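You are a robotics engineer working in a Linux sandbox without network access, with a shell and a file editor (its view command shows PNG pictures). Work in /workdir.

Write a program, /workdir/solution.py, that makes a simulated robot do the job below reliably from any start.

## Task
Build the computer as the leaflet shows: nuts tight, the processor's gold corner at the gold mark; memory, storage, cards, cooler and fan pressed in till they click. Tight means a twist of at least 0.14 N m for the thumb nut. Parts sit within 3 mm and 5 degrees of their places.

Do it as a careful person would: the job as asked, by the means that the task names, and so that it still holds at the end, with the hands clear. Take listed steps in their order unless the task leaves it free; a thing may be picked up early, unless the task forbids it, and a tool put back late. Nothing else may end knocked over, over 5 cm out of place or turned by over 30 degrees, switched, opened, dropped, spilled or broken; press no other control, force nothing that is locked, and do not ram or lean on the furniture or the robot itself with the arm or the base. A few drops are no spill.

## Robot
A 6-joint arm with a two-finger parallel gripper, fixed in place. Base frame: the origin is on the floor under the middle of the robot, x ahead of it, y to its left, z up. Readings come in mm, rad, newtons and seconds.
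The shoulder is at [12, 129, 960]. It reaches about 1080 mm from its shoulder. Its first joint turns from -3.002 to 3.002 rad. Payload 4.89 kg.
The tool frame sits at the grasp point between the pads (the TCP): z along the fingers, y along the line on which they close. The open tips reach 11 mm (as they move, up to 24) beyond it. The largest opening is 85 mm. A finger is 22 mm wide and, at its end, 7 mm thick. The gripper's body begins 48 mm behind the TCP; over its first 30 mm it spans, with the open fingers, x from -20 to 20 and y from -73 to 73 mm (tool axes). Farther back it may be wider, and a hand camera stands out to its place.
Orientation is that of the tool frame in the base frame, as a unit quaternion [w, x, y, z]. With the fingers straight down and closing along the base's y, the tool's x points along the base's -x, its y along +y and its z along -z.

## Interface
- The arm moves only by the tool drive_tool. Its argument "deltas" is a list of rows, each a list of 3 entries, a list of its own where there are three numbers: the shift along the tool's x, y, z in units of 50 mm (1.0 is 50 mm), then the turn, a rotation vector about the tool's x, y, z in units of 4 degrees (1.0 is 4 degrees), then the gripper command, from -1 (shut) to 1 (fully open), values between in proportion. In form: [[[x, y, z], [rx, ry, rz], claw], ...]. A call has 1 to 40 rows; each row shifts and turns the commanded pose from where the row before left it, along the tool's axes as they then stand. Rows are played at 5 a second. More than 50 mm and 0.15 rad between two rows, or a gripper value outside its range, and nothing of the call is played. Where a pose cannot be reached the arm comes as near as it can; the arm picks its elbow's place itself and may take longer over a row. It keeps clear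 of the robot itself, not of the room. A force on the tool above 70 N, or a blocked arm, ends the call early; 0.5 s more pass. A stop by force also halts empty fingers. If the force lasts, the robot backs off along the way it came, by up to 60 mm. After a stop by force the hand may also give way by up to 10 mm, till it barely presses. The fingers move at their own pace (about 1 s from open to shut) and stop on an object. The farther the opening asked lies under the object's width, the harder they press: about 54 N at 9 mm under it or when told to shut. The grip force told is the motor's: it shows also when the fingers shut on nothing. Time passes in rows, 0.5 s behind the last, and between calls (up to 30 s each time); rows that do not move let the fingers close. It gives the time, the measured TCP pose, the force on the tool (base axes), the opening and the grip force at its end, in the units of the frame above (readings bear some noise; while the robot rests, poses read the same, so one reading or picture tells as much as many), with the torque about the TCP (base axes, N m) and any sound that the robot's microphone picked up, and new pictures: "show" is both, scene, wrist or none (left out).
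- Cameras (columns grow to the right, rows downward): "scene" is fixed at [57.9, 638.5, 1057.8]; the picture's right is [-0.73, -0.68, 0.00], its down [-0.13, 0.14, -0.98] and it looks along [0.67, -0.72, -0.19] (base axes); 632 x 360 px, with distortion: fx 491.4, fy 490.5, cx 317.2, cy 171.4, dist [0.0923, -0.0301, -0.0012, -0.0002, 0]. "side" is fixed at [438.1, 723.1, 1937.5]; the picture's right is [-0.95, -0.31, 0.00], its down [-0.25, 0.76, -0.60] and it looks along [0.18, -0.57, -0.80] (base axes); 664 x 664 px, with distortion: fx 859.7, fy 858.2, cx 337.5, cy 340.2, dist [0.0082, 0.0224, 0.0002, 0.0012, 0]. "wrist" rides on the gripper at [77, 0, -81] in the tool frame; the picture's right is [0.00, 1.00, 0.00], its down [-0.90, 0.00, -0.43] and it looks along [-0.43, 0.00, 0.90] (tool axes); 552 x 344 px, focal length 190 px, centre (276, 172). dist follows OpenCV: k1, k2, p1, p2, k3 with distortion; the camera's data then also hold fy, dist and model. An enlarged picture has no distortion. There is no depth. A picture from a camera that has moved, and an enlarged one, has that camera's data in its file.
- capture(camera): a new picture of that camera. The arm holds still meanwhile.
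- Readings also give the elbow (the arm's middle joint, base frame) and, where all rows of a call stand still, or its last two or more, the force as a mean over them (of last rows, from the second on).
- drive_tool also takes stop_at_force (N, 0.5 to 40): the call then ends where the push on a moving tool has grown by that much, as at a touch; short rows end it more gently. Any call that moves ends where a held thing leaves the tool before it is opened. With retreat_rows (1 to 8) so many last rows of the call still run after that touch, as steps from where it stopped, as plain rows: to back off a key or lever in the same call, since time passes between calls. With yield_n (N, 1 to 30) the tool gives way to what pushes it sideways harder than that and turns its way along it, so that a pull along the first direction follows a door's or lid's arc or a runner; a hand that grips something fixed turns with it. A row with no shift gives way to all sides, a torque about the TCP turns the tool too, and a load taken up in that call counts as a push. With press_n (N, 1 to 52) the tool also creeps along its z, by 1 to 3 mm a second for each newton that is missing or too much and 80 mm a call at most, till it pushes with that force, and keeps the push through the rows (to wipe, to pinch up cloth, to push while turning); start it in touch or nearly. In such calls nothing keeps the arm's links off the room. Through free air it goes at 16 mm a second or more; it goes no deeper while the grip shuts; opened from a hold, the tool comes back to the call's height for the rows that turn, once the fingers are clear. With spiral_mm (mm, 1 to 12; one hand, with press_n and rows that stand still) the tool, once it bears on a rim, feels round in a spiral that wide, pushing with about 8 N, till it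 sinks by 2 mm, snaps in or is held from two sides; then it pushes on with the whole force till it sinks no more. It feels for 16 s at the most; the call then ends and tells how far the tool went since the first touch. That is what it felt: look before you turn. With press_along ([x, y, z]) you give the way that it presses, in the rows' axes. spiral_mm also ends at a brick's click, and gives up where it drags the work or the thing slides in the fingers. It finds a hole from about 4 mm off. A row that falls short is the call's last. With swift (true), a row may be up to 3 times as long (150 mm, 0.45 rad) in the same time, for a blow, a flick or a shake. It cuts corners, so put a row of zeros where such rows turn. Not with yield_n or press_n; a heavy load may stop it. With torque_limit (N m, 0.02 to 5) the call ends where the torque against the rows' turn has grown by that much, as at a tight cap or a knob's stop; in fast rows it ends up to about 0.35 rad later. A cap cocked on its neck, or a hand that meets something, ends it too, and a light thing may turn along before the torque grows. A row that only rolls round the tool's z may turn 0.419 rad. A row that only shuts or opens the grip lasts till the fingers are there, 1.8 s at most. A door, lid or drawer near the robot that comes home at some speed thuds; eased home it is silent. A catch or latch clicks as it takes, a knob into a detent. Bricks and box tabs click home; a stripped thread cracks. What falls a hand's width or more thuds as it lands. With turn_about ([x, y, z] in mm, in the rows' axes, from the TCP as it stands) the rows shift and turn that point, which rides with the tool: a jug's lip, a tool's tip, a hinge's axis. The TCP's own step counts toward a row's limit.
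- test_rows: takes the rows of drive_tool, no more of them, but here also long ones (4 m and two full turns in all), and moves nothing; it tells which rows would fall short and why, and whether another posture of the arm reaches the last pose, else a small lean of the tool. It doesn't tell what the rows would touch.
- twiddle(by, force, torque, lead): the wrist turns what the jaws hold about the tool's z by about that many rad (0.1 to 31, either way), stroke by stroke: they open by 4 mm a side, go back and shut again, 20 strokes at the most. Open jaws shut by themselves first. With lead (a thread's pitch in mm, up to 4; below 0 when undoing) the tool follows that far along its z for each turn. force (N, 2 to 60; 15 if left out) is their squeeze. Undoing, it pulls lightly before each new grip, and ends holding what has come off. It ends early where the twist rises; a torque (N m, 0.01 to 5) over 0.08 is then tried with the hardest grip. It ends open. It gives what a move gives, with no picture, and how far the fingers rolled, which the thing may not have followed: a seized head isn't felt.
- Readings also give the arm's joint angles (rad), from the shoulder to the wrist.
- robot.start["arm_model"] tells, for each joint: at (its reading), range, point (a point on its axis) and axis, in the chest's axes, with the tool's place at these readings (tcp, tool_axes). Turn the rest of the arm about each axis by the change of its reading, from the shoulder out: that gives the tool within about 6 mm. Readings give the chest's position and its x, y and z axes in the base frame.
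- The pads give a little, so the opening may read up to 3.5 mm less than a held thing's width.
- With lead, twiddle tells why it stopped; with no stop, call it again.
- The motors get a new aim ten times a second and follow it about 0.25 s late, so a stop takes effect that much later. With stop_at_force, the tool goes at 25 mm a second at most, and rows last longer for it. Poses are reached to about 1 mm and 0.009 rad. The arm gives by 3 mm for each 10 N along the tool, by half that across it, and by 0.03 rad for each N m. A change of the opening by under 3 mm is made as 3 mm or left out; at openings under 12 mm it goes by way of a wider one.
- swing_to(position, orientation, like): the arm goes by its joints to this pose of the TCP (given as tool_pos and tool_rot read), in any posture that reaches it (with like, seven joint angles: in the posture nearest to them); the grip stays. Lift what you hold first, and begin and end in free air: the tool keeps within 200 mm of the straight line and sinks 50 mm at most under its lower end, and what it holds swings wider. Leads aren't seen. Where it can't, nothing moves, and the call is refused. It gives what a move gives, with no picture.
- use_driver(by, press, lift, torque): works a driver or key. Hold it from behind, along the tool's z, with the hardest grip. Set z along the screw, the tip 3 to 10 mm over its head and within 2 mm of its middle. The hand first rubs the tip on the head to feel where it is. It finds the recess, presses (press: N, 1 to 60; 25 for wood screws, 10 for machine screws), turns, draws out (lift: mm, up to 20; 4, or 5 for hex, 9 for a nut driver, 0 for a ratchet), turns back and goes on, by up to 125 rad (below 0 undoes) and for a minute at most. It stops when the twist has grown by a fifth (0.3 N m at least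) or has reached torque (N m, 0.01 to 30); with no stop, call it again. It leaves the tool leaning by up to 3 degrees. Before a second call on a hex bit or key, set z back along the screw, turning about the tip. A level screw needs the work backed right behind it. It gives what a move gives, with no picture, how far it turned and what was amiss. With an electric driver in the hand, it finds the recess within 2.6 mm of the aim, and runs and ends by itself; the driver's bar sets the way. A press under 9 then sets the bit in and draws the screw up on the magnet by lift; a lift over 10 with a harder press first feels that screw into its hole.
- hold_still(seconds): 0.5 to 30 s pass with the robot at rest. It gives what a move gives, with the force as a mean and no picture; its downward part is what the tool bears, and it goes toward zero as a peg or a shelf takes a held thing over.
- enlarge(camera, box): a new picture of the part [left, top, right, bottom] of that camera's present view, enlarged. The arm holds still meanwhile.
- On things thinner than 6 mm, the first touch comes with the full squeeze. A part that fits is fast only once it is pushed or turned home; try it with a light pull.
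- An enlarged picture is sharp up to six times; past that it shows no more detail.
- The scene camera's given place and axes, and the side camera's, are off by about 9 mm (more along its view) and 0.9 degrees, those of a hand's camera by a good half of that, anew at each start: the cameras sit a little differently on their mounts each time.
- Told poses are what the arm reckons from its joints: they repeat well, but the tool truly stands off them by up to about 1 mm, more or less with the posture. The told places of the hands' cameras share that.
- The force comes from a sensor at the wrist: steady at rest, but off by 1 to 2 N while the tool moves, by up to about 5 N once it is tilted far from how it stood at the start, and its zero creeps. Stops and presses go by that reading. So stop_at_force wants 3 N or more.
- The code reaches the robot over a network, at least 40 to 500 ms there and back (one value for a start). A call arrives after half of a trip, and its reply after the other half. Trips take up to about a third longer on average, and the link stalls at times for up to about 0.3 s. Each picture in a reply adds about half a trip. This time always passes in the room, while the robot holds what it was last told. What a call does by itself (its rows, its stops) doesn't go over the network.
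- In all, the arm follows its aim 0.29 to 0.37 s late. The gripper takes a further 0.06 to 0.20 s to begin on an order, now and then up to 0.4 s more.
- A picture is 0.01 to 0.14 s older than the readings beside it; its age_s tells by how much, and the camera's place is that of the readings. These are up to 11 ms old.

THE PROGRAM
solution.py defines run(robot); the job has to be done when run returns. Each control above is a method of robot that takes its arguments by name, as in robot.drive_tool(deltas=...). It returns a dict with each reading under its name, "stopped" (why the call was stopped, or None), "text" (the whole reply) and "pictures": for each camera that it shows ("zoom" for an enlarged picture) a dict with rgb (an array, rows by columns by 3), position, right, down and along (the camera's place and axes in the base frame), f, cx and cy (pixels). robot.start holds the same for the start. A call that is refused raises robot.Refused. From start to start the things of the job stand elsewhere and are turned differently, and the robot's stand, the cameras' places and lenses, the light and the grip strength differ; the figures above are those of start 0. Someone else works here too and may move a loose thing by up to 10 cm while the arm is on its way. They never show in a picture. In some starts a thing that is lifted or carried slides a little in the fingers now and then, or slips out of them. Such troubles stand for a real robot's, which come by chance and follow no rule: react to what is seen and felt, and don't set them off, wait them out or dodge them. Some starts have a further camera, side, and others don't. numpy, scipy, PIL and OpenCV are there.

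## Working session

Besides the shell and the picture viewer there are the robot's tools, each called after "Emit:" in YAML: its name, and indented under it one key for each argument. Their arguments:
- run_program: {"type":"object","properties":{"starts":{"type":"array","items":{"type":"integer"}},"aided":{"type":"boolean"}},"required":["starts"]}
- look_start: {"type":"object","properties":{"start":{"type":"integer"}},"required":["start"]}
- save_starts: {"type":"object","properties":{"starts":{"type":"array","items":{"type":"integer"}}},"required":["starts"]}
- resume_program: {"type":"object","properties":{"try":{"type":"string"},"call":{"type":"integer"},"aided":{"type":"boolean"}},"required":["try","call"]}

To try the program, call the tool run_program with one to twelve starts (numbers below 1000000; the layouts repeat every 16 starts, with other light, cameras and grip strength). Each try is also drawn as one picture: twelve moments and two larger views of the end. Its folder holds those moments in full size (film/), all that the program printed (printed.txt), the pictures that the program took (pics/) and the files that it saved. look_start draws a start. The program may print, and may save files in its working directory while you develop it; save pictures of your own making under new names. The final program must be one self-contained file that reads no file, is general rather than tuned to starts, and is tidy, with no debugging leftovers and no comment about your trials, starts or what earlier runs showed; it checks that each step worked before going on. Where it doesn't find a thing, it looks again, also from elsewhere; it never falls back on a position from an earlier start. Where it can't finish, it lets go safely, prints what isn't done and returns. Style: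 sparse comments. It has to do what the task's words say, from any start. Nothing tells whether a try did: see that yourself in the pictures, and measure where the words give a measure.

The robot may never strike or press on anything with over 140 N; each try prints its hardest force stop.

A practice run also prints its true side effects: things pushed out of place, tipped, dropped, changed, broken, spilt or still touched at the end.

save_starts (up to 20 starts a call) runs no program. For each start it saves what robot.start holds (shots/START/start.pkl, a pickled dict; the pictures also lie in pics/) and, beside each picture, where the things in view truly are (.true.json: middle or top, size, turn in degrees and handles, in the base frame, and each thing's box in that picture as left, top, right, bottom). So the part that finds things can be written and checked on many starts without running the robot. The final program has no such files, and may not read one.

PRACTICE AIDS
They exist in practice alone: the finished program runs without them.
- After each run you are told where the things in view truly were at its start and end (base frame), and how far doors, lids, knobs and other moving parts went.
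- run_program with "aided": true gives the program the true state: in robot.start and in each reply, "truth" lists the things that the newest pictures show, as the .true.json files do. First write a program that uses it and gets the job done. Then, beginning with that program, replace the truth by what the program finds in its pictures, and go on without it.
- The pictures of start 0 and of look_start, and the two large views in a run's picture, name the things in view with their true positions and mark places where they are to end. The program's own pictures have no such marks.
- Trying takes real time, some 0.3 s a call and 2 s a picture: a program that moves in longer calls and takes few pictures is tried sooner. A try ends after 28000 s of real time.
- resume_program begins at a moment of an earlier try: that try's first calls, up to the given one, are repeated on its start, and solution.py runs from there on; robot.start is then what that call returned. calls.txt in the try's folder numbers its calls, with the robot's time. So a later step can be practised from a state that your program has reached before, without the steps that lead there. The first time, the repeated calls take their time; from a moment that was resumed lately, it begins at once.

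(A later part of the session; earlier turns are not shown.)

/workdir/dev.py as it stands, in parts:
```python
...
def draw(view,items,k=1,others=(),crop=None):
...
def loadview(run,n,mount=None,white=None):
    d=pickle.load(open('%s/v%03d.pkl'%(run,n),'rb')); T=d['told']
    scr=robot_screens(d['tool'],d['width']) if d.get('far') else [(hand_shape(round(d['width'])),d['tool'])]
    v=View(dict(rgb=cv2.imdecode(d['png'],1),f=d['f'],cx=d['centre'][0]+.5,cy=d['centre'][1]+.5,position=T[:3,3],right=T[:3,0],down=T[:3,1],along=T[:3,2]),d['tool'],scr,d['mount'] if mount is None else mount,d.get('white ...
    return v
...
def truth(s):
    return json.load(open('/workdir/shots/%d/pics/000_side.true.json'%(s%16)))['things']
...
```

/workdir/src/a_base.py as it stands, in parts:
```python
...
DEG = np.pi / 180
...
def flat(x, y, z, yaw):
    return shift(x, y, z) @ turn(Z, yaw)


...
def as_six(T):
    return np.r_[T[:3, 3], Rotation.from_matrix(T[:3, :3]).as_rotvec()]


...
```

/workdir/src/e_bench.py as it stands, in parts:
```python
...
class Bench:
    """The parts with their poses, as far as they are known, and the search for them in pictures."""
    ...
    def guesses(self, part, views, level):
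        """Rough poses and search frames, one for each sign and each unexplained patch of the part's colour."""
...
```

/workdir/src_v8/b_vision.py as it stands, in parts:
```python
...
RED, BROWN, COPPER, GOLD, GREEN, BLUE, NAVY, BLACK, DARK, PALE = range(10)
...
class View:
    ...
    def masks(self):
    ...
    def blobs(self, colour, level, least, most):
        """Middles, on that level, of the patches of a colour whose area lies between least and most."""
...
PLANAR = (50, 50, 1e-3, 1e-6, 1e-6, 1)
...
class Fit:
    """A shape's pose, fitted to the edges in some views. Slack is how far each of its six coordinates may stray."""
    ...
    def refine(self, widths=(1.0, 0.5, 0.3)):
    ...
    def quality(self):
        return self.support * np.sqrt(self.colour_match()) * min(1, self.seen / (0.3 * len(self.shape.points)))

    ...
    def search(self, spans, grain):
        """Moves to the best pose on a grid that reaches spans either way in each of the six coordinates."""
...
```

```bash
cd /workdir && sed -n 1,330p src/g_hands.py
```

```text
# ---------------------------------------------------------------- moving and looking

EMPTY_WAYS = ((125, 0), (165, 0), (165, 70), (220, 40), (220, 140), (300, 220))
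LADEN_WAYS = ((25, 0), (45, 0), (65, 0), (90, 0)) + EMPTY_WAYS


class Scout:
    """Moves the hand about the bench and keeps track of what stands where."""

    def __init__(self, robot):
        self.arm, self.bench = Arm(robot), Bench()
        self.held, self.grasp, self.hold, self.scene_known = None, None, None, False

    def load(self, T):
        return np.zeros((0, 6, 3)) if self.held is None else self.held.shape.boxes(T @ self.hold)

    def body(self, T):
        return np.r_[robot_boxes(T, self.arm.opening if self.held is None else self.grasp.width), self.load(T)]

    def cruise(self, A, B):
        """The way across. A held part keeps to a straight line, and with it over the desk."""
        if self.held is None:
            return sweep(A, B, 44)

        def place(T):
            return np.r_[apply(T @ self.hold, self.held.shape.middle)[:2], lowest(self.body(T))]

        path, a, b = sweep(A, B, 24), place(A), place(B)
        return polyline(A, *[lifted(shift(*(a + (b - a) * k / len(path) - place(T))) @ T) for k, T in enumerate(path, 1)])

    def route(self, start, goal):
        """Up, across above what is in the way, and down to the goal; None if no such way is free."""
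        obstacles, desk = self.bench.obstacles(self.held), self.bench.desk
        if gap(start, goal)[0] < 45 and gap(start, goal)[1] < 0.1 and goal[2, 3] > start[2, 3]:
            return between(start, goal)
        ways, step, dwell = (EMPTY_WAYS, 44, 1) if self.held is None else (LADEN_WAYS, 24, 2)
        first, last = (clearance(self.body(T), obstacles) for T in (start, goal))
        best, most, least = None, -np.inf, min(first, last, 4) - 2
        chosen = None, None, -99  # dev
        for height, pull in ways:
            try:
                tops = [lifted(T, max(0, desk + height - lowest(self.body(T)))) for T in (start, goal)]
                ends = [lifted(T, 0, pull) for T in tops]
                across = [ends[0]] * dwell + self.cruise(*ends) + [ends[1]] * dwell
            except Failed:
                continue
            path = polyline(start, tops[0], ends[0], step=step) + across + polyline(ends[1], tops[1], goal, step=step)
            if self.held is None:
                worst = min(lowest(self.body(T)) for T in across) - desk - 105
            else:
                worst = min(clearance(self.load(T), obstacles) for T in across) - 14
            if worst - height / 100 > most and followable(path):
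                rooms = np.array([clearance(self.body(T), obstacles) for T in path])
                wanted = [min(20, first + gap(T, start)[0] / 12, last + gap(T, goal)[0] / 12) - 3 for T in path]
                worst = min(worst, *(rooms - wanted))
                if worst - height / 100 > most and (worst > -7 or rooms.min() > least):
                    best, most = path, worst - height / 100
                    chosen = height, pull, round(worst, 1)  # dev
                if worst >= 0:
                    break
        say('route', *chosen)  # dev
        return best

    def sidestep(self, T):
        """The pose near T from which the way up is clearest."""
        obstacles = self.bench.obstacles(self.held)

        def room(aside):
            path = polyline(T, aside, lifted(aside, 160), step=12)
            return min(clearance(self.body(P), obstacles, 10) for P in path) - gap(T, aside)[0] / 20

        steps = [shift(r * np.cos(a), r * np.sin(a)) @ T for r in (25, 60) for a in np.arange(8) * np.pi / 4]
        return max([T] + [aside for aside in steps if followable([T, aside])], key=room)

    def travel(self, goal):
        start = self.arm.aim
        path = self.route(start, goal)
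        if path is None:
            first, last = self.sidestep(start), self.sidestep(goal)
            path = self.route(first, last)
            if path is None:
                raise Failed('found no free way')
            path = polyline(start, first, step=24) + path + polyline(last, goal, step=24)
        self.arm.glide(path)

    def vantage(self, T):
        """The pose, moved toward the middle of the bench as far as the arm needs to stand free."""
        obstacles, inward = self.bench.obstacles(), apply(self.bench.tray.T, (50, -120, 330)) - T[:3, 3]
        for share in np.linspace(0, 1, 11):
            free = lifted(shift(*inward * share) @ T)
            if clearance(self.body(free), obstacles) > 15:
                break
        return free

    def find_tray(self):
        bench, arm = self.bench, self.arm
        for way in np.radians((-10, -45, 25, -80, 60)):
            self.travel(turn(Z, way) @ shift(480, 0, 1150) @ hand(0, 25 * DEG))
            overview = arm.look()
            fit = bench.find(bench.tray, [arm.look(2, (u, 135)) for u in (150, 276, 402)])
            if fit is not None and fit.quality() > 0.5:
                bench.tray.T = fit.T
                return overview
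        raise Failed('found no tray')

    def round_tray(self):
        """Views of the tray from several sides, which give the camera's true place on the hand."""
        middle, views = apply(self.bench.tray.T, (50, -10, 0)), []
        for spin, lean in ((140, 20), (70, 20), (0, 0), (-90, 20)):
            rotation = turn(Z, bearing(middle)) @ turn(Y, -lean * DEG) @ hand(spin * DEG)
            self.travel(lifted(shift(*middle) @ rotation @ shift(z=-190)))
            views.append(self.arm.look(1.3, (276, 172)))
        return views

    def scan(self):
        """Pictures of the whole desk."""
        tray, views = self.bench.tray.T, []
        stations = [lifted(shift(*apply(tray, (x, -150, 320))) @ hand(yaw_of(tray) + 90 * DEG, 3 * DEG))
                    for x in (-350, -100, 150, 400)]
        if gap(self.arm.aim, stations[-1])[0] < gap(self.arm.aim, stations[0])[0]:
            stations.reverse()
        for station in stations:
            self.travel(station)
            views += [self.arm.look(2.1, (276, v)) for v in (82, 180)]
        return views

    def place_scene_camera(self):
        """Finds the fixed camera's true place from its view of the work."""
        bench, scene, work = self.bench, self.arm.scene, self.bench.work
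        view = self.arm.watch(work.shape.corners(work.T), 50)
        scene.balance([view])
        self.scene_known |= register(view, work.shape, work.T, work.middle, 35, bench.others(work))
        scene.mount = view.mount

    def survey(self):
        bench, arm = self.bench, self.arm
        overview = self.find_tray()
        bench.find_leaflet([overview])
        close, views = self.round_tray(), self.scan()
        arm.wrist.balance(views)
        fit = Fit(bench.tray.shape, bench.tray.T, close + views, (20, 20, 5, 0.002, 0.002, 0.05))
        calibrate(fit, arm.wrist.mount)
        say('tray', as_six(fit.T), 'support', fit.support, 'mount', as_six(arm.wrist.mount))  # dev
        if fit.support < 0.6:
            raise Failed('could not measure the tray')
        bench.tray.T = fit.T
        bench.find_leaflet([overview] + views)
        bench.find_rack(views)
        bench.find_loose(views)
        self.place_scene_camera()

    def look_at(self, part, T, margin=10.0):
        return self.arm.look_at(part.shape.corners(T), margin)

    def circle(self, point, radius, distance=190.0, spins=(100, 0, -100)):
        """Pictures of what lies within radius of the point, from several sides."""
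        self.arm.opening, views = FULL_OPEN, []
        for spin in spins:
            rotation = hand(bearing(point) + spin * DEG)
            self.travel(self.vantage(shift(*point) @ rotation @ shift(25, 0, -distance)))
            views.append(self.arm.look_at(np.array([point]), radius))
        return views

    def confirm(self, part, views, span, rise=1.0):
        """Refits a part about where it is thought to be; False if it isn't there."""
        fits = self.bench.refits(part, views, span, rise)
        enough = min(100, 0.15 * len(part.shape.points))
        there = any(fit.quality() > 0.5 or (fit.support > 0.7 and fit.seen > enough) for fit in fits)
        if there:
            self.bench.settle(part, fits[0].T, views)
        return there

    def follow(self, thing, riders, views):
        """Moves the riders along if the views show that the thing has been pushed."""
        others = self.bench.others(thing)
        still = Fit(thing.shape, thing.T, views, (1, 1, 1e-3, 1e-6, 1e-6, 0.004), others).refine()
        moved = Fit(thing.shape, thing.T, views, PLANAR, others).search((15, 15, 0, 0, 0, 0.06), 2).refine((1.5, 1, 0.5))
        best = moved if moved.evidence(still) > still.evidence(moved) + 0.2 else still
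        distance = np.abs(thing.shape.corners(best.T) - thing.shape.corners(thing.T)).max()
        say('follow', thing.name, as_six(inv(thing.T) @ best.T), 'sup %.2f %.2f' % (still.support, moved.support), best.seen)  # dev
        if best.seen > 200 and best.support > 0.55 and distance > 1.5:
            change = best.T @ inv(thing.T)
            for rider in riders:
                rider.T = change @ rider.T

    def track(self):
        """A wide look at the work from where the hand is, in case it has been pushed."""
        work = self.bench.work
        if self.held is not None:
            self.held.T = self.arm.at @ self.hold
        self.follow(work, self.bench.built(), [self.look_at(work, work.T)])

    def review(self, views):
        """Checks the things that these views show, and looks in them for the loose parts that are gone."""
        bench = self.bench
        self.follow(bench.work, bench.built(), views)
        if bench.rack.T is None:
            bench.find_rack(views)
        else:
            self.follow(bench.rack, [bench.rack] + [part for part in bench.loose() if part.racked], views)
        for part in bench.loose():
            if part.T is not None:
                shown = max(len(view.outline(part.shape, part.T, bench.others(part))[0]) for view in views)
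                if shown > 0.3 * len(part.shape.points) and not self.confirm(part, views, 4, 1e-3):
                    part.forget()
        bench.find_loose(views)

    def look_around(self, point):
        self.review(self.circle(np.r_[point[:2], self.bench.desk], 170, 230, (0,)))

    def look_for(self, part, places=()):
        """Searches for a missing part, near where it was last and then all over the desk. It may be in one of the places."""
        bench = self.bench
        middle = None if part.last is None else np.r_[apply(part.last, part.shape.middle)[:2], bench.desk + 15]
        if middle is not None:
            views = self.circle(middle, 80 + part.radius)
            log('fallen', self, part, views)  # dev
            fit = bench.locate(part, views, bench.seeds(part, views, middle, 90), places)
            if fit is not None and self.examine(part, fit.T, places):
                return self.review(views)
        views = self.scan()
        self.review(views)
        if part.T is None:
            fit = bench.locate(part, views, bench.seeds(part, views, middle, 220), places)
            if fit is not None:
                self.examine(part, fit.T, places)

    def examine(self, part, T, places=()):
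        """Takes a close look at how a part lies that is roughly at T; False if it isn't there."""
        middle = apply(T, part.shape.middle)
        views = self.circle(middle, part.radius + 15, 150)
        log('fallen', self, part, views)  # dev
        fit = self.bench.locate(part, views, [(middle, 6)], [T, *places])
        if fit is not None:
            self.bench.settle(part, fit.T, views)
            part.last = part.T
        return fit is not None


# ---------------------------------------------------------------- taking and putting down

class Handler(Scout):
    """Takes, carries and puts down parts."""

    def come_near(self, stance):
        """Brings the open hand in line with the grip, as far back from it as there is room for."""
        self.arm.opening, obstacles = stance.opening, self.bench.obstacles()
        for back in (95, 70, 50, 40):
            ready = stance.tool() @ shift(z=-back)
            if followable([raised(ready, 10), ready]) and clearance(self.body(ready), obstacles) > 8:
                break
        self.travel(ready)

    def advance(self, tool):
        return self.arm.line(tool, step=5, rest=1, stop_at_force=5)

    def approach(self, part, stance):
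        """Comes up to the grip with a look from afar and one from near by; False if the part has gone."""
        part.T = stance.T
        self.come_near(stance)
        for back, span in ((30, 5), (6 * stance.grip.feels, 2)):
            there = self.confirm(part, [self.look_at(part, part.T)], span) or part.vouched
            if not there or far_apart(stance.T, part.T):
                return False
            stance.T = part.T
            if not self.advance(stance.tool() @ shift(z=-back)):
                return False
        return not stance.grip.feels or self.touch_down(part, stance)

    def touch_down(self, part, stance):
        """Rests the fingertips on what lies under the part, which tells its true height."""
        arm, tool = self.arm, stance.tool()
        sink = TIP_ROOM + 0.3 - tool[2, 2] * (tip_reach(stance.grip.width) - tip_reach(stance.opening))
        touched = not arm.line(raised(tool, 1), raised(tool, -sink - 3), step=2, rest=1, stop_at_force=3)
        early = arm.at[2, 3] - tool[2, 3] + sink
        say('touch_down', touched, round(early, 1))  # dev
        if touched and abs(early) < 2.5:
            part.T = stance.T = raised(part.T, early)
        return early < 2.5

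    def close_on(self, part, stance):
        """Shuts the jaws on the part, lightly if they lean on it in the rack; False if they don't find it there."""
        arm, grip = self.arm, stance.grip
        arm.grip(grip.width - 1.5 if stance.short else 0)
        if not grip.least < arm.width < stance.width + 4:
            arm.grip(stance.opening)
            return False
        self.held, self.grasp = part, grip
        self.hold = grip.between_pads(inv(arm.at) @ stance.tool() @ shift(z=stance.short) @ inv(grip.T))
        arm.settled, arm.least_width = 0, max(0.7, 0.6 * grip.least - 0.6, arm.opening + 0.3 * bool(arm.opening))
        return True

    def draw_out(self, part, stance, idle):
        """Lifts the held part from its slot in the rack, giving way to the side wherever it binds there."""
        arm, T = self.arm, stance.T
        foot, top, yielded = apply(T, (0, 0, 4)), arm.at[2, 3] + RACK_SLOTS[part.name][4] + 3, 0
        for _ in range(24):
            couple = arm.moment(foot, idle) @ T[:3, 0]
            say('DRAW couple %.2f' % couple, (arm.force - idle[0]) @ T[:3, :3], arm.moment(foot, idle) @ T[:3, :3], 'rise %.1f' % (arm.at[2, 3] - top), 'w %.1f/%.1f' % (arm.width, stance.width))  # dev
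            yielded = yielded + 1 if abs(couple) > 0.17 and yielded < 5 else 0
            if yielded:
                aside = np.clip(-2000 * GIVE * couple / (stance.grip.point[2] - 4), -2.5, 2.5)
                arm.line(shift(*aside * T[:3, 1]) @ arm.aim, rest=1)
                continue
            rise = max(3, top - arm.at[2, 3])
            arm.line(raised(arm.aim, rise), step=1.5 if stance.lean else 4, rest=2, stop_at_force=12)
            load = arm.force - idle[0]
            if arm.at[2, 3] > top - 2 and np.linalg.norm(load) < 8:
                if arm.opening:
                    self.clench()
                say('DRAWN w %.1f' % arm.width)  # dev
                if arm.width < stance.grip.width + 2:
                    return
            if load[2] < -35 or arm.at[2, 3] > top + 15:
                break
        arm.line(raised(arm.aim, stance.tool()[2, 3] - arm.aim[2, 3]), step=2, rest=1, stop_at_force=30)
        self.let_go(stance.opening - stance.grip.width)
        part.T = T
        part.misses[stance.grip] += 1
        raise Failed('it is stuck in the rack')

    def clench(self):
        self.arm.least_width = max(0.7, 0.6 * self.grasp.least - 0.6)
        self.arm.grip(0)

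    def lift(self):
        arm, obstacles = self.arm, self.bench.obstacles(self.held)
        heights = [h for h in (20, 30, 45) if clearance(self.load(raised(arm.at, h)), obstacles) > 2]
        if not arm.line(lifted(arm.aim, min(heights, default=20)), step=10, rest=2):
            raise Failed('it could not be lifted')
```

```bash
cd /workdir && sed -n 331,560p src/g_hands.py
```

```text
    def take(self, part, stance):
        """Grips the part and lifts it free; False if it wasn't as expected."""
        arm, before = self.arm, stance.T
        near, idle = self.approach(part, stance), (arm.force, arm.torque)
        if not (near and self.close_on(part, stance)):
            felt = near or bool(arm.stopped)
            part.misses[stance.grip] += felt
            part.T = part.T if far_apart(before, part.T) else before
            self.retreat()
            self.look_around(part.middle)
            part.vouched = not felt and part.T is not None and not far_apart(before, part.T)
            return False
        if part.racked:
            self.draw_out(part, stance, idle)
        part.racked = part.vouched = False
        self.lift()
        return True

    def retreat(self):
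        self.arm.move(lifted(self.arm.aim @ shift(z=-40)))

    def let_go(self, gape):
        arm = self.arm
        self.held.T = arm.at @ self.hold
        self.held, arm.settled, arm.least_width = None, 0, 0
        arm.grip(self.grasp.width + gape)

    def note_loss(self):
        part, self.held, self.arm.least_width = self.held, None, 0
        part.T = self.arm.at @ self.hold
        part.forget()

    def refit_held(self, views, doubt=False):
        """Measures how the part sits in the jaws: as before, unless it has clearly slid or there is doubt."""
        part, frame = self.held, self.grasp.T @ self.grasp.pads
        others = [(shape, inv(views[0].tool) @ T) for shape, T in self.bench.others(part)]
        views = [view.from_tool() for view in views]
        fit = best = Fit(part.shape, self.hold, views, (0.5, 0.5, 0.4, 0.005, 0.008, 0.005), others, frame).refine()
        for spans, grain in (((9, 0, 10, 0, 0.2, 0), 1.3), ((20, 0, 20, 0, 0.6, 0), 2.5)):
            slid = Fit(part.shape, self.hold, views, (5, 0.5, 5, 0.005, 0.1, 0.005), others, frame)
            slid.T = fit.T
            slid.search(spans, grain).search((3, 0, 3, 0, 0.06, 0), 1).refine((1.5, 1, 0.5, 0.3))
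            best = slid if slid.evidence(best) - best.evidence(slid) > 0.25 else best
            if best.support > 0.55:
                break
        hold = self.grasp.between_pads(best.T)
        change = as_six(inv(self.hold @ frame) @ hold @ frame)
        clear = np.max(np.abs(change[::2]) / (2, 4 if self.grasp.feels else 2, 0.025)) > (0.4 if doubt else 1)
        say('held', part.name, *[(as_six(inv(inv(self.grasp.T) @ frame) @ f.T @ frame) * (1, 1, 1, 1e3, 1e3, 1e3)).round(1) for f in (fit, slid)], 'sup %.2f %.2f gain %.2f' % (fit.support, slid.support, slid.evidence(fit) - fit.evidence(slid)), [len(h) for h in fit.hits], 'SLID' * int(clear))  # dev
        log('held', self, views)  # dev
        if clear:
            self.hold = hold
        part.T = self.arm.at @ self.hold
        log('truth', self)  # dev

    def bringing(self, goal, rise=0.0):
        """The tool's pose that holds the part that far above the goal, as straight as the arm's reach allows."""
        for share in np.linspace(0, 1, 5):
            tool = goal @ inv(pose(self.hold[:3, 3], blend(self.hold, inv(self.grasp.T), share)[:3, :3]))
            if followable([raised(tool, rise + 3), tool]):
                break
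        return raised(tool, rise)

    def lower(self, goal):
        """Brings the held part down at the goal till it touches; returns the pose in which it stands there."""
        arm, part = self.arm, self.held
        self.travel(lifted(self.bringing(goal, 22)))
        self.refit_held([self.look_at(part, arm.at @ self.hold)])
        self.advance(lifted(self.bringing(goal, 18)))
        arm.line(self.bringing(goal, -12), step=4, rest=1, stop_at_force=4)
        T = arm.at @ self.hold
        return flat(*T[:2, 3], goal[2, 3], yaw_of(T @ inv(goal))) @ pose(rotation=goal[:3, :3])

    def set_down(self, goal):
        part, T = self.held, self.lower(goal)
        self.let_go(self.grasp.gape)
        part.T = T
        self.retreat()

    def spot(self, rests, then=None, propped=False):
        """The nearest pose, in one of these rests, that the arm reaches with the held part, and then with that grip.
        If propped, the fingers may meet the desk before the part does."""
        part = self.held
        part.T, obstacles = self.arm.at @ self.hold, self.bench.obstacles(part)
        for _, _, stop in self.bench.stops(part, rests=rests):
            for T in sorted((stop @ S for S in part.alike), key=lambda T: gap(part.T, T)[1]):
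                short = self.bench.desk + 1 - lowest(hand_boxes(T @ self.grasp.T, self.grasp.width + 8))
                T = raised(T, propped * np.clip(short, 0, 12))
                if all(strain(T @ g.T, g.width, g.opening, 20, obstacles) < np.inf for g in (self.grasp, then) if g):
                    return T
        return None

    def slide_grip(self, grip):
        """Stands a held card on the desk and slides the loosened jaws along it to that grip."""
        part, goal = self.held, self.spot([UPRIGHT], grip)
        if goal is None:
            raise Failed('found no place to stand it')
        stance = Stance(grip, self.lower(goal))
        say('SLIDE_GRIP', grip.label, as_six(inv(self.arm.at) @ stance.tool()))  # dev
        self.let_go(4)
        self.arm.line(stance.tool(), step=8, angle=0.1, rest=1, stop_at_force=5)
        if not self.close_on(part, stance):
            part.forget()
            raise Failed('it fell over')
        self.lift()

    def lay_out(self):
        """Lets the held part down on the open desk as it hangs, to lie there as it will."""
        arm, part = self.arm, self.held
        goal = self.spot([pose(rotation=(arm.at @ self.hold)[:3, :3])], propped=True)
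        if goal is not None:
            self.travel(lifted(self.bringing(goal, 30)))
        arm.line(raised(arm.aim, self.bench.desk - 5 - lowest(self.body(arm.aim))), step=5, rest=1, stop_at_force=4)
        self.let_go(self.grasp.gape)
        part.forget()
        self.retreat()

    def put_away(self):
        """Puts the held part down on the desk: so that it stays as it is put if its grip allows that."""
        part = self.held
        for rests in (part.rests + part.stands, [UPRIGHT]):
            goal = self.spot(rests)
            if goal is not None:
                return self.set_down(goal)
        self.lay_out()

    def neighbours(self, part):
        """The loose things around a part that could be moved: the nearest first, and those in the rack last."""
        near = [(np.linalg.norm(other.middle - part.middle), other) for other in self.bench.loose()
                if other is not part and other.T is not None and other.kind in GRIPS]
        return [other for apart, other in sorted(near, key=lambda pair: (pair[1].racked, pair[0])) if apart < 190]

    def move_aside(self, part, point):
        """Puts a part down farther from the point; False if there is no way to."""
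        obstacles, leg = self.bench.obstacles(part), (np.inf, None, None)
        here = Place(part, part.T, obstacles)
        for extra, _, T in self.bench.stops(part, point):
            if extra < leg[0]:
                leg = min(leg, best_leg(here, Place(part, T, obstacles, onward=extra), leg[0], here), key=lambda leg: leg[0])
        say('ASIDE', part.name, leg[0])  # dev
        if leg[1] is not None and self.take(part, leg[1]):
            self.set_down(leg[2].T)
        return leg[1] is not None

    def clear_way(self, part, goal, cost):
        """Moves a neighbour on the desk aside if that makes the part much easier to take; False if there is none."""
        bench = self.bench

        def ease(obstacles):
            here = Place(part, part.T, obstacles)
            return sum(np.exp(-grip.cost - here.stance(grip).cost) for grip in usable(part))

        before = ease(goal.obstacles)
        for other in self.neighbours(part):
            obstacles = bench.obstacles(part, other)
            if not other.racked and ease(obstacles) > 1.2 * before:
                if plan(part, goal, obstacles, lambda: bench.stops(part))[0] < cost - STOP_COST:
                    if self.move_aside(other, part.middle):
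                        return True
        return False

    def shove(self, part, first, last, T):
        """Pushes a part along with the shut fingertips, and looks how it lies then."""
        arm, before = self.arm, part.T
        arm.opening = 0
        self.travel(first @ shift(z=-40))
        if self.advance(first):
            arm.line(last, step=5, rest=1, stop_at_force=9)
            part.T = blend(before, T, min(1, gap(first, arm.at)[0] / gap(first, last)[0]))
            arm.line(blend(arm.aim, first, min(1, 3 / gap(first, arm.aim)[0])))
        self.retreat()
        part.forget()
        self.examine(part, part.last)

    def dislodge(self, part):
        """One step toward getting a fallen part onto the open desk: takes it as it lies, pushes it to where it can be
        taken, or moves a neighbour aside."""
        bench, grips, near = self.bench, scoops(part), self.neighbours(part)
        ground = min(bench.tray, bench.rack, key=lambda thing: np.linalg.norm(thing.middle - part.middle))
        ways = [side * way for way in ground.T[:3, :2].T for side in (1, -1)]
        for count in range(len(near) + 1):
            obstacles = bench.obstacles(part, *near[:count])
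            stance = best_scoop(grips, part.T, obstacles)
            push = None if stance else best_push(part, grips, ways, obstacles)
            say('DISLODGE', count, stance and (stance.grip.label, round(stance.width, 1), round(stance.cost, 1)), push and as_six(inv(ground.T) @ push[2] @ inv(part.T) @ ground.T)[:3])  # dev
            if count and (stance or push):
                if self.move_aside(near[count - 1], part.middle):
                    return
            elif push:
                return self.shove(part, *push)
            elif stance:
                stance.grip.least = 1
                return self.take(part, stance) and self.lay_out()
        raise Failed('found no way to grip it')

    def fetch(self, part, T, rise, choices):
        """Takes the part, by way of stops if need be; returns which of its like poses at T to aim for."""
        bench = self.bench
        for _ in range(8):
            for missing in bench.loose():
                if missing.T is None:
                    self.look_for(missing, [T] * (missing is part))
            if part.T is None:
                raise Failed('it was not found')
            goal = Place(part, T, bench.obstacles(part), rise, choices)
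            cost, start, end, direct = plan(part, goal, goal.obstacles, lambda: bench.stops(part))
            if cost > GOOD_ENOUGH + STOP_COST and self.clear_way(part, goal, cost):
                continue
            if start is None or (part.last is not None and not part.racked and part.misses[start.grip] > 1):
                self.dislodge(part)
            elif self.take(part, start):
                checkpoint(self, 'taken ' + part.name)  # dev
                if direct:
                    if start.short > 4 or end.grip is not start.grip:
                        self.slide_grip(end.grip)
                    return end.T
                self.set_down(end.T)
        raise Failed('it could not be gripped')
```

```bash
cd /workdir && cat src/h_job.py
```

```text
# ---------------------------------------------------------------- the job

PRESSES = (20, 35, 52, 52)
TRIES = 6
OFFSETS = ((0, 0), (0, 0), (1.3, 0), (-1.3, 0), (0, 0), (0, 0), (0, 1), (0, -1), (2.6, 0), (-2.6, 0))
NUT_TORQUE, NUT_RUN, NUT_TRAVEL, TURNING_HEIGHT = 0.22, 39.0, 65.0, 5.5


class Thread:
    """A nut on its stud. Its axis is learnt from where the shut jaws find it."""

    def __init__(self, point, grip, first, last):
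        self.point, self.grip, self.first, self.last = point + TURNING_HEIGHT * Z, grip, first, last
        self.weight, self.misses, self.twists, self.turned = 0.3 * np.eye(2), [1.0] * 3, [0.0] * 6, 0.0

    def yaw(self, tool):
        return self.first + 0.25 - (self.first + 0.25 - yaw_of(tool @ inv(self.grip.T))) % (2 * np.pi)

    def tool(self, yaw):
        return flat(*self.point, yaw) @ self.grip.T

    def arc(self, tool, end):
        yaw, step = self.yaw(tool), 0.4 if self.grip.T[2, 2] < -0.999 else 0.13
        path = [self.tool(a) for a in np.linspace(yaw, end, 2 + int(abs(end - yaw) / step))]
        return path[1:] if gap(tool, path[0])[0] < 0.3 and step < 0.2 else between(tool, path[0]) + path[1:]

    def note(self, tool):
        across = unit(tool[:2, 1])
        miss = (apply(tool @ inv(self.grip.T), self.grip.point) - self.point)[:2] @ across
        self.weight = 0.7 * self.weight + 0.09 * np.eye(2) + np.outer(across, across)
        self.point[:2] += np.linalg.solve(self.weight, across * miss)
        self.misses.append(abs(miss))

    @property
    def tight(self):
        return np.mean(self.twists[-2:]) >= NUT_TORQUE or np.mean(self.twists[-6:]) >= 0.8 * NUT_TORQUE


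class Builder(Handler):
    """Puts the parts in their seats. Due is the number of catches that should hold."""

    def __init__(self, robot):
        super().__init__(robot)
        self.seats, self.done, self.due = make_seats(), [], 0

    def goal(self, seat):
        return self.bench.parts[seat.base].T @ seat.T

    def height(self, goal):
        """How far the held part is above its goal."""
        return (self.arm.at @ self.hold)[2, 3] - goal[2, 3]

    def sight(self, seat, part, goal, T):
        """Views of a part at T and of its seat at the goal, and the goal as they show it."""
        arm, base = self.arm, self.bench.parts[seat.base]
        others, frame = self.bench.others(base, part) + [(part.shape, T)], inv(base.T) @ shift(*goal[:3, 3])
        frame[:3, :3] = np.eye(3)
        points = np.r_[part.shape.corners(goal), part.shape.corners(T)]
        views = [arm.look_at(points, 22)]
        fit = Fit(base.shape, base.T, views[:1], (1, 1, 0.7, 0.002, 0.002, 0.004), others, frame)
        if base is not self.bench.tray:
            fit.search((1.5, 1.5, 0, 0, 0, 0), 0.75)
        fit.refine()
        say('base', base.name, (as_six(inv(base.T @ frame) @ fit.T @ frame) * (1, 1, 1, 1e3, 1e3, 1e3)).round(1), 'sup %.2f' % fit.support, fit.seen)  # dev
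        if self.scene_known:
            far = arm.watch(points, 30)
            views += [far] * register(far, base.shape, fit.T, goal[:3, 3], 2, others)
        return views, fit.T @ seat.T @ inv(self.goal(seat)) @ goal

    def line_up(self, seat, goal, offset, doubt):
        """Brings the held part just above its guides, but for the offset, and returns the goal as seen from there."""
        arm, part = self.arm, self.held
        aside, rise, seen = shift(*seat.aside * self.goal(seat)[:3, 0]), seat.depth + 16, goal
        self.travel(lifted(aside @ self.bringing(goal, rise)))
        for _ in range(3):
            before = aside @ self.bringing(seen, rise)
            views, seen = self.sight(seat, part, goal, arm.at @ self.hold)
            self.refit_held(views, doubt)
            distance, angle = gap(before, aside @ self.bringing(seen, rise))
            if distance < 2.5 and angle < 0.025:
                break
            arm.move(lifted(aside @ self.bringing(seen, rise)))
        if seat.aside:
            self.advance(aside @ self.bringing(seen, seat.depth + 6))
        if self.advance(self.bringing(seen @ shift(*offset), seat.depth + 5)):
            arm.move(arm.aim)
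        return seen

    def sink(self, goal, force, idle):
        """Presses the held part down with that force till it clicks or goes no deeper."""
        arm = self.arm
        for _ in range(6):
            before = self.height(goal)
            arm.press(force, idle)
            resting = before - self.height(goal) < 1.5 and arm.force[2] - idle[2] > 0.6 * force
            if resting or self.height(goal) < -3 or arm.caught > self.due:
                break

    def drive_in(self, seat, goal, idle):
        """Presses harder and harder: a part that clicks till it does, if the grip is over its middle; others till they
        are inside."""
        central = seat.clicks and np.hypot(*self.grasp.point[:2]) < 20
        for force in PRESSES if seat.clicks else PRESSES[:seat.tab]:
            inside = self.height(goal) < seat.inside
            on_mouth = seat.tab and self.height(goal) < seat.depth + 3
            if self.arm.caught > self.due or not (central if inside else on_mouth):
                break
            self.sink(goal, force, idle)

    def insert(self, seat, like):
        """Lowers the held part into its guides, feeling for them if it meets their rim, and presses it home.
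        Like is its pose on its base."""
        arm, base = self.arm, self.bench.parts[seat.base]
        for attempt, offset in enumerate(OFFSETS if seat.tab else [(0, 0)] * 4):
            if attempt:
                self.track()
            if attempt == 4 and self.grasp.faces:
                self.slide_grip(self.grasp)
            seen = self.line_up(seat, base.T @ like, offset, attempt > 0)
            idle = arm.force.copy()
            arm.line(self.bringing(seen @ shift(*offset), -4), step=4, rest=1, stop_at_force=5)
            say('TOUCH', seat.name, 'height %.1f' % self.height(seen))  # dev
            if seat.inside < self.height(seen) < seat.depth - 3 and not seat.tab:
                self.sink(seen, 14, idle)
            if self.height(seen) > seat.inside and (attempt % 2 or not seat.tab):
                arm.push(idle[2] + 11, 8, spiral_mm=3)
            self.drive_in(seat, seen, idle)
            arm.ease(idle)
            astray = np.linalg.norm((arm.at @ self.hold - seen)[:2, 3])
            say('RESULT', seat.name, 'astray %.1f' % astray, 'caught', arm.caught - self.due, 'height %.1f' % self.height(seen))  # dev
            if arm.caught > self.due or (self.height(seen) < seat.inside and astray < 4.5):
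                return seen
            arm.move(raised(arm.aim, seat.depth + 7 - self.height(seen)), step=8)
        raise Failed('it would not go in')

    def press_on(self, part):
        """Presses on the top of a part in its seat with the shut fingertips, till it clicks."""
        arm, caught = self.arm, self.arm.caught
        place = Place(part, raised(part.T, 2), self.bench.obstacles(part), 30, FINGER_PRESSES[part.kind])
        stance = min(map(place.stance, place.choices), key=lambda stance: stance.cost + stance.grip.cost)
        say('PRESS_ON', part.name, stance.grip.label, stance.cost)  # dev
        if stance.cost < np.inf:
            arm.opening = 0
            self.travel(raised(stance.tool(), 28))
            idle = arm.force.copy()
            touched = not self.advance(raised(stance.tool(), -7))
            for force in PRESSES:
                if touched and arm.caught <= caught:
                    arm.press(force, idle)
            arm.ease(idle)
            arm.move(raised(stance.tool(), 28))

    def reach_for(self, stance):
        """Brings the open jaws round a part that is in its seat."""
        self.come_near(stance)
        if not self.advance(stance.tool()):
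            raise Failed('something is in the way')

    def secure(self, wanted, latest=()):
        """Presses on the latest parts till that many catches hold, and on the earlier ones if one was heard to come
        loose. False if that doesn't help."""
        earlier = [self.bench.parts[seat.name] for seat in reversed(self.done) if seat.clicks]
        for part in [*latest, *earlier, *latest] if self.arm.loosened else latest:
            if self.arm.caught < wanted:
                self.press_on(part)
        self.arm.loosened &= self.arm.caught < self.due
        return self.arm.caught >= wanted

    def seating(self, part):
        """The grips to seat a part with. Off its middle, a memory stick would go in with one end only."""
        return [grip for grip in usable(part) if grip.seats and not (part.kind == 'memory stick' and grip.point[0])]

    def stroke(self, part, goal):
        """The grip that can turn the nut farthest about its stud, and the yaws where that turn begins and ends."""
        obstacles, best = self.bench.obstacles(part), (0.5, None, 0, 0)
        for grip in self.seating(part):
            first, last_roll = None, 0
            for yaw in bearing(goal[:3, 3]) + np.arange(3.2, -3.3, -0.2):
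                tool = raised(flat(*goal[:3, 3], yaw), TURNING_HEIGHT) @ grip.T
                if strain(tool, grip.width, grip.opening, 20, obstacles) > 4:
                    first = None
                    continue
                roll = posture(tool)[0][5]
                first, last_roll = yaw if first is None or abs(roll - last_roll) > 1 else first, roll
                if first - yaw > best[0]:
                    best = first - yaw, grip, first, yaw
            if best[0] > 2.5:
                break
        say('STROKE', round(best[0], 1), best[1] and best[1].label)  # dev
        if best[1] is None:
            raise Failed('there is no room to turn it')
        return best[1:]

    def run_down(self, thread, idle):
        """One long stroke with a light grip; True if the nut begins to resist."""
        arm = self.arm
        guard = {} if thread.grip.T[2, 2] < -0.999 else {'stop_at_force': 8}
        for _ in range(6):
            yaw = thread.yaw(arm.aim)
            end = max(thread.last, yaw - (1.6 if max(thread.misses[-3:]) > 0.5 else 7))
            whole = arm.play(thread.arc(arm.aim, end), torque_limit=0.25, **guard)
            thread.note(arm.at)
            thread.turned += yaw - thread.yaw(arm.at)
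            twist = arm.moment(thread.point, idle)[2]
            say('twist %.2f turned %.1f miss %.1f' % (twist, thread.turned, thread.misses[-1]))  # dev
            if (whole and end == thread.last) or (not whole and twist > 0.09):
                break
        return twist > 0.09 or thread.turned > NUT_RUN

    def snug_up(self, thread, idle):
        """Short turns with the hardest grip; False if the nut turns out to be still free."""
        arm = self.arm
        for k, yaw in enumerate(np.arange(thread.first - 0.12, max(thread.last, thread.first - 2), -0.12)):
            arm.play([thread.tool(yaw)])
            thread.turned += 0.12
            thread.twists.append(arm.moment(thread.point, idle)[2])
            say('snug %.2f' % thread.twists[-1])  # dev
            if thread.tight or (k > 0 and max(thread.twists[-2:]) < 0.08):
                break
        return max(thread.twists[-2:]) >= 0.08

    def tighten(self, part, thread):
        """Screws the nut down, stroke by stroke, till it is tight."""
        arm, grip, snug, doubts = self.arm, thread.grip, False, 2
        if np.linalg.norm(apply(arm.at, grip.pads[:3, 3]) - thread.point) > 25:
            self.reach_for(Stance(grip, flat(*thread.point, thread.first)))
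        for stroke in range(100):
            arm.opening = grip.opening
            arm.glide([arm.aim] + thread.arc(arm.aim, thread.first))
            idle = arm.force, arm.torque
            arm.grip(0 if snug else grip.width - 3)
            if arm.width < grip.width - 2.5:
                part.fixed = False
                part.forget()
                raise Failed('it is not on its stud')
            thread.note(arm.at)
            thread.point[2] -= 1.0 * (stroke == 0)
            snug = self.snug_up(thread, idle) if snug else self.run_down(thread, idle)
            thread.point[2] += 1.0 * (stroke == 0)
            if thread.tight and thread.turned < 0.75 * NUT_RUN and doubts:
                thread.point[2] += 1.5
                thread.twists, snug, doubts = [0.0] * 6, False, doubts - 1
            if thread.tight or thread.turned > NUT_TRAVEL:
                break
        say('NUT turned %.1f' % thread.turned, np.round(thread.twists[-4:], 2), (thread.point - part.T[:3, 3]).round(1))  # dev
        arm.grip(grip.opening)
        if not thread.tight:
            raise Failed('it would not get tight')

    def inspect(self, seat, part):
        """Looks at the part in its seat. If it is seen to lie otherwise, it counts as loose again."""
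        goal = part.T
        views, seen = self.sight(seat, part, goal, goal)
        level = inv(pose(rotation=seen[:3, :3]))
        fit = Fit(part.shape, seen, views, (1, 1, 3, 0.03, 0.03, 0.02), self.bench.others(part), level)
        fit.search((1, 1, 5, 0, 0, 0), 1).refine()
        distance, angle = gap(seen, fit.T)
        say('INSPECT', part.name, (as_six(inv(seen @ level) @ fit.T @ level) * (1, 1, 1, 1e3, 1e3, 1e3)).round(1), 'sup %.2f q %.2f' % (fit.support, fit.quality()), [len(h) for h in fit.hits])  # dev
        if fit.support > 0.5 and distance < 2.2 and angle < 0.07:
            if part is self.bench.board:
                part.T = flat(*fit.T[:3, 3], yaw_of(fit.T))
        elif not seat.clicks and part.kind != 'nut':
            self.look_around(goal[:3, 3])
            goal = part.T
            if self.examine(part, goal):
                off = min(np.max(np.divide(gap(goal @ S, part.T), (3, 0.08 if part.fold else 0.3))) for S in part.alike)
                say('EXAMINED', part.name, round(off, 2))  # dev
                if off > 1:
                    part.fixed = False
                    raise Failed('it is not in its seat')
                part.T = goal

    def choose(self, part, goal):
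        """Makes the nearest of the like loose parts the one for this seat."""
        like = [other for other in self.bench.loose() if other.kind == part.kind and other.T is not None]
        if not part.fold and part in like:
            nearest = min(like, key=lambda other: gap(other.T, goal)[0])
            part.T, part.last, nearest.T, nearest.last = nearest.T, nearest.last, part.T, part.last

    def install(self, seat):
        part, base, goal = self.bench.parts[seat.name], self.bench.parts[seat.base], self.goal(seat)
        stroke = self.stroke(part, goal) if part.kind == 'nut' else None
        if not part.fixed:
            self.choose(part, goal)
            like = self.fetch(part, goal, seat.depth + 16, stroke[:1] if stroke else self.seating(part))
            like = seat.T @ inv(goal) @ (flat(*goal[:3, 3], stroke[1]) if stroke else like)
            seen = self.insert(seat, like)
            self.let_go(min(5, self.grasp.gape))
            found, part.T, part.fixed = part.T, base.T @ like, True
            if stroke:
                part.T = pose(np.r_[found[:2, 3], seen[2, 3]])
        if stroke:
            self.tighten(part, Thread(part.T[:3, 3], *stroke))
            part.T = self.goal(seat)
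        self.retreat()
        self.track()
        if seat.clicks and not self.secure(self.due + 1, [part]):
            part.T = part.last = part.T @ turn(Y, np.pi * (part.kind == 'fan'))
            part.fixed = False
            raise Failed('it would not click')
        self.due = max(self.due, self.arm.caught)
        self.inspect(seat, part)
        if part is self.bench.board or not self.scene_known:
            self.place_scene_camera()

    def regroup(self, seat):
        """Gets the hand empty and free after a mishap, and looks at how things stand."""
        arm, part = self.arm, self.bench.parts[seat.name]
        if seat.clicks and arm.caught > self.due:
            if self.held is not None:
                self.let_go(5)
            part.T, part.fixed = self.goal(seat), True
        if self.held is not None:
            self.put_away()
        else:
            if arm.width > max(1, arm.opening + 1):
                arm.grip(arm.width + 5)
            arm.move(lifted(arm.aim @ shift(z=-30), 20))
        if part.T is not None:
            self.look_around(self.goal(seat)[:3, 3])

    def complete(self, seat):
        """Does one step of the leaflet, and sets about it anew after a mishap."""
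        for attempt in range(TRIES):
            try:
                if attempt:
                    self.regroup(seat)
                if seat not in self.done:
                    self.install(seat)
                    self.done.append(seat)
                if not self.secure(self.due):
                    raise Failed('a catch has come loose')
                checkpoint(self, 'done ' + seat.name)  # dev
                return
            except Failed as error:
                say('MISHAP', seat.name, repr(error))  # dev
                reason = error
                if isinstance(error, Lost):
                    self.note_loss()
                checkpoint(self, 'mishap ' + seat.name)  # dev
        raise Failed(f'{seat.name}: {reason}')

    def withdraw(self):
        """Puts down what is held and takes the hand clear of the work."""
        try:
            if self.held is not None:
                self.put_away()
        except Failed:
            if self.held is not None:
                self.arm.least_width = 0
                self.arm.line(raised(self.arm.aim, -150), step=5, stop_at_force=4)
                self.let_go(6)
        self.arm.line(lifted(self.arm.aim @ shift(z=-30), 120))


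def run(robot):
    builder = Builder(robot)
    try:
        builder.survey()
        for seat in builder.seats:
            builder.complete(seat)
    except Failed as error:
        print('Stopped:', error)
    left = [seat.name for seat in builder.seats if seat not in builder.done]
    print('Not done: ' + ', '.join(left) if left else 'All parts are in place.')
    try:
        builder.withdraw()
    except Failed as error:
        print('The hand could not be withdrawn:', error)
```

```bash
cd /workdir && head -40 runs/030_start244/log.txt | cut -c1-200; python3 - <<'E'
from dev import *
vs=[loadview('runs/030_start244',n) for n in (2,3,4,5)]
im=np.vstack([np.hstack([cv2.resize(v.rgb,(552,344)) for v in vs[:2]]),np.hstack([cv2.resize(v.rgb,(552,344)) for v in vs[2:]])])
Image.fromarray(im).save('/tmp/a.png')
E
```

```text
route 125 0 13.0
  #1 3.3 n12 at [ 472.6  -83.7 1149.5] e [-0.1 -0.3 -0.5] [-3  2  2] F [ 0.3  0.  -1. ] M [-0.09  0.06 -0.03] w 85.3 g 0  
  view 2 f 192 
  view 3 f 380 
  view 4 f 380 
  view 5 f 380 
    cand tray [395. 411. 750.] 0.74 0.47 0.64 181 0.21
    cand tray [1202.   24.  750.] 0.86 0.59 0.87 1760 0.55
    cand tray [1281.   24.  750.] 0.79 0.46 0.86 1386 0.43
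    cand tray [1333.   74.  750.] 0.72 0.39 0.76 1244 0.34
    cand tray [888. -24. 750.] 0.72 0.33 0.84 1924 0.3
    cand tray [935. 405. 750.] 0.72 0.52 0.65 1579 0.41
    cand tray [1379. -113.  750.] 0.74 0.47 0.76 1359 0.41
    cand tray [1283. -218.  750.] 0.69 0.43 0.55 1437 0.32
leaflet [ 43.41 124.33 -10.    -0.     0.     0.2 ] 0.47974948249888244 0.9285714285714286
route 125 0 13.0
  #6 15.7 n25 at [1041.9  -21.5  929.6] e [0.2 0.1 1.1] [ 1 -5  0] F [ 0.6  0.3 -0.8] M [0.   0.02 0.03] w 85.3 g 0  
  view 7 f 247 
route 125 0 13.0
  #8 20.2 n14 at [1041.9  -21.3  929.3] e [0.2 0.3 0.8] [-2 -1  2] F [ 0.4  0.2 -1.1] M [-0.06  0.02 -0.01] w 85.3 g 0  
  view 9 f 247 
route 125 0 13.0
  #10 24.5 n14 at [950.9 -19.8 941.1] e [ 0.2 -0.2  1.1] [-2 -2  2] F [ 0.1 -0.  -0.2] M [0.05 0.07 0.01] w 85.3 g 0  
  view 11 f 247 
route 125 0 13.0
  #12 29.3 n17 at [1041.9  -22.   929. ] e [ 0.2 -0.4  0.5] [ 7  2 -1] F [ 0.3  0.2 -0.8] M [-0.05  0.03  0.01] w 85.3 g 0  
  view 13 f 247 
route 125 0 9.7
  #14 34.1 n16 at [ 860.3 -301.  1071. ] e [-0.2  0.1  1. ] [-3  0  0] F [ 0.  -0.2 -0.3] M [0.03 0.14 0.02] w 85.3 g 0  
  view 15 f 400 
  view 16 f 400 
route 125 0 9.8
  #17 37.7 n8 at [ 912.9  -94.2 1070.8] e [ 0.3 -0.1  0.8] [-3  0 -2] F [-0.   0.2 -0.3] M [0.05 0.   0.  ] w 85.3 g 0  
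  view 18 f 400 
  view 19 f 400 
route 125 0 13.0
  #20 41.3 n8 at [ 910.2  119.1 1070.7] e [-0.5  0.1  0.7] [1 0 0] F [ 0.3  0.5 -0.1] M [ 0.06 -0.05  0.01] w 85.3 g 0  
  view 21 f 400 
  view 22 f 400 
route 125 0 13.0
```

View /tmp/a.png

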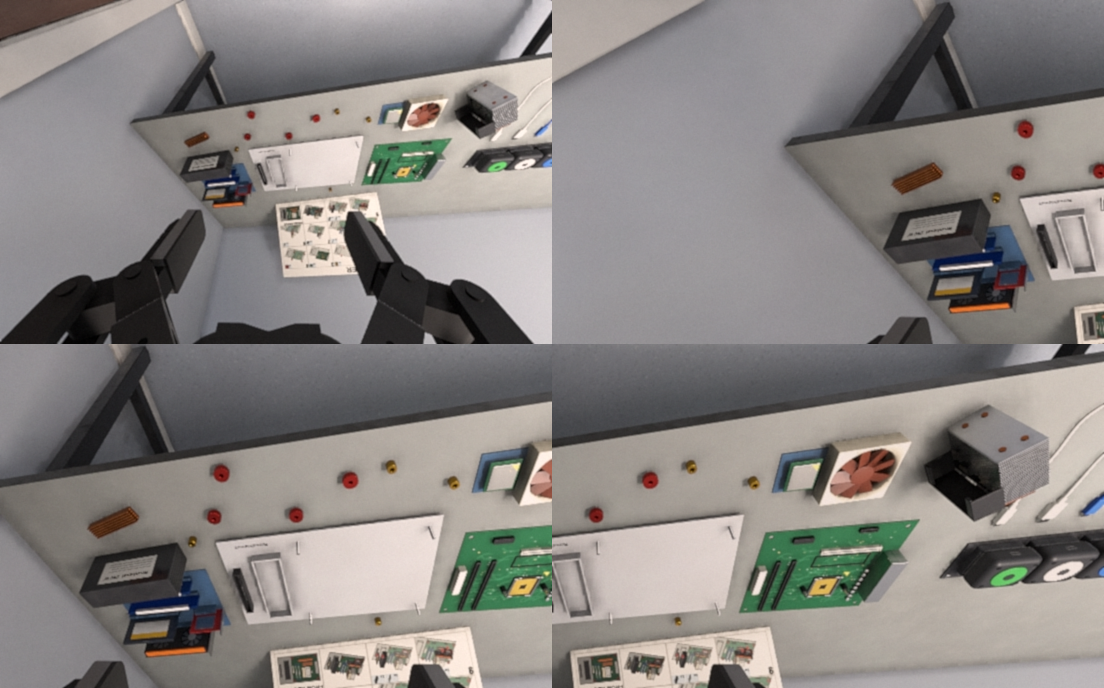

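```bash
cd /workdir && python3 - <<'E'
import dev
from dev import *
dev.say=print
vs=[loadview('runs/030_start244',n) for n in (3,4,5)]
b=Bench()
for v in vs:
    print([m.round().tolist() for m in v.blobs(BLACK,760,100,60000)])
    print([m.round().tolist() for m in v.blobs(BLACK,760,1100,6000)])
print([(p[:3,3].round().tolist()) for p,f,s in b.guesses(b.tray,vs,740)])
print([t for t in truth(244) if 'tray' in t['name']])
T=flat(872,-6,750,-90*DEG)
f=Fit(b.tray.shape,T,vs,PLANAR).search((20,20,0,0,0,0.1),3).refine((2,1,.5)); print(as_six(f.T),f.support,f.quality(),f.score)
im=np.vstack([np.hstack([cv2.resize(draw(vs[1],[(b.tray.shape,f.T)]),(552,344)),cv2.resize(np.dstack([vs[1].masks[BLACK]*255]*3).astype(np.uint8),(552,344))])])
Image.fromarray(im).save('/tmp/a.png')
E
```

```text
[[1171.0, -730.0, 760.0], [1185.0, -183.0, 760.0], [1156.0, -605.0, 760.0], [979.0, -411.0, 760.0], [950.0, -308.0, 760.0], [880.0, -216.0, 760.0], [812.0, -396.0, 760.0], [546.0, -292.0, 760.0]]
[[1167.0, -727.0, 760.0]]
[[1342.0, 233.0, 760.0], [1172.0, -729.0, 760.0], [1284.0, 127.0, 760.0], [1185.0, -183.0, 760.0], [1141.0, -618.0, 760.0], [1179.0, -67.0, 760.0], [1142.0, -158.0, 760.0], [970.0, -317.0, 760.0], [978.0, -411.0, 760.0], [938.0, -306.0, 760.0], [880.0, -216.0, 760.0], [936.0, 177.0, 760.0], [937.0, 203.0, 760.0], [812.0, -396.0, 760.0], [701.0, 152.0, 760.0], [700.0, 199.0, 760.0]]
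[[1167.0, -726.0, 760.0]]
[[1340.0, 234.0, 760.0], [1236.0, -159.0, 760.0], [1211.0, -118.0, 760.0], [1278.0, 140.0, 760.0], [1186.0, -182.0, 760.0], [1185.0, 41.0, 760.0], [1178.0, -69.0, 760.0], [1164.0, -36.0, 760.0], [1150.0, -154.0, 760.0], [1191.0, -246.0, 760.0], [1138.0, -115.0, 760.0], [954.0, 246.0, 760.0], [963.0, 316.0, 760.0], [906.0, 147.0, 760.0], [937.0, 177.0, 760.0], [939.0, 203.0, 760.0], [937.0, 346.0, 760.0], [826.0, 208.0, 760.0], [938.0, 584.0, 760.0], [819.0, 299.0, 760.0], [700.0, 152.0, 760.0], [704.0, 198.0, 760.0], [741.0, 381.0, 760.0], [592.0, 120.0, 760.0], [604.0, 412.0, 760.0]]
[[1177.0, -46.0, 760.0], [1185.0, -167.0, 760.0], [934.0, 189.0, 760.0], [931.0, 339.0, 760.0], [703.0, 200.0, 760.0], [603.0, 409.0, 760.0]]
[[1177.0, -46.0, 760.0], [1185.0, -167.0, 760.0], [934.0, 189.0, 760.0], [931.0, 339.0, 760.0], [703.0, 200.0, 760.0], [603.0, 409.0, 760.0]]
[]
[878.85  -7.08 750.     0.    -0.    -1.58] 0.6338423809866347 0.6292986494219648 0.9564035627577041
```

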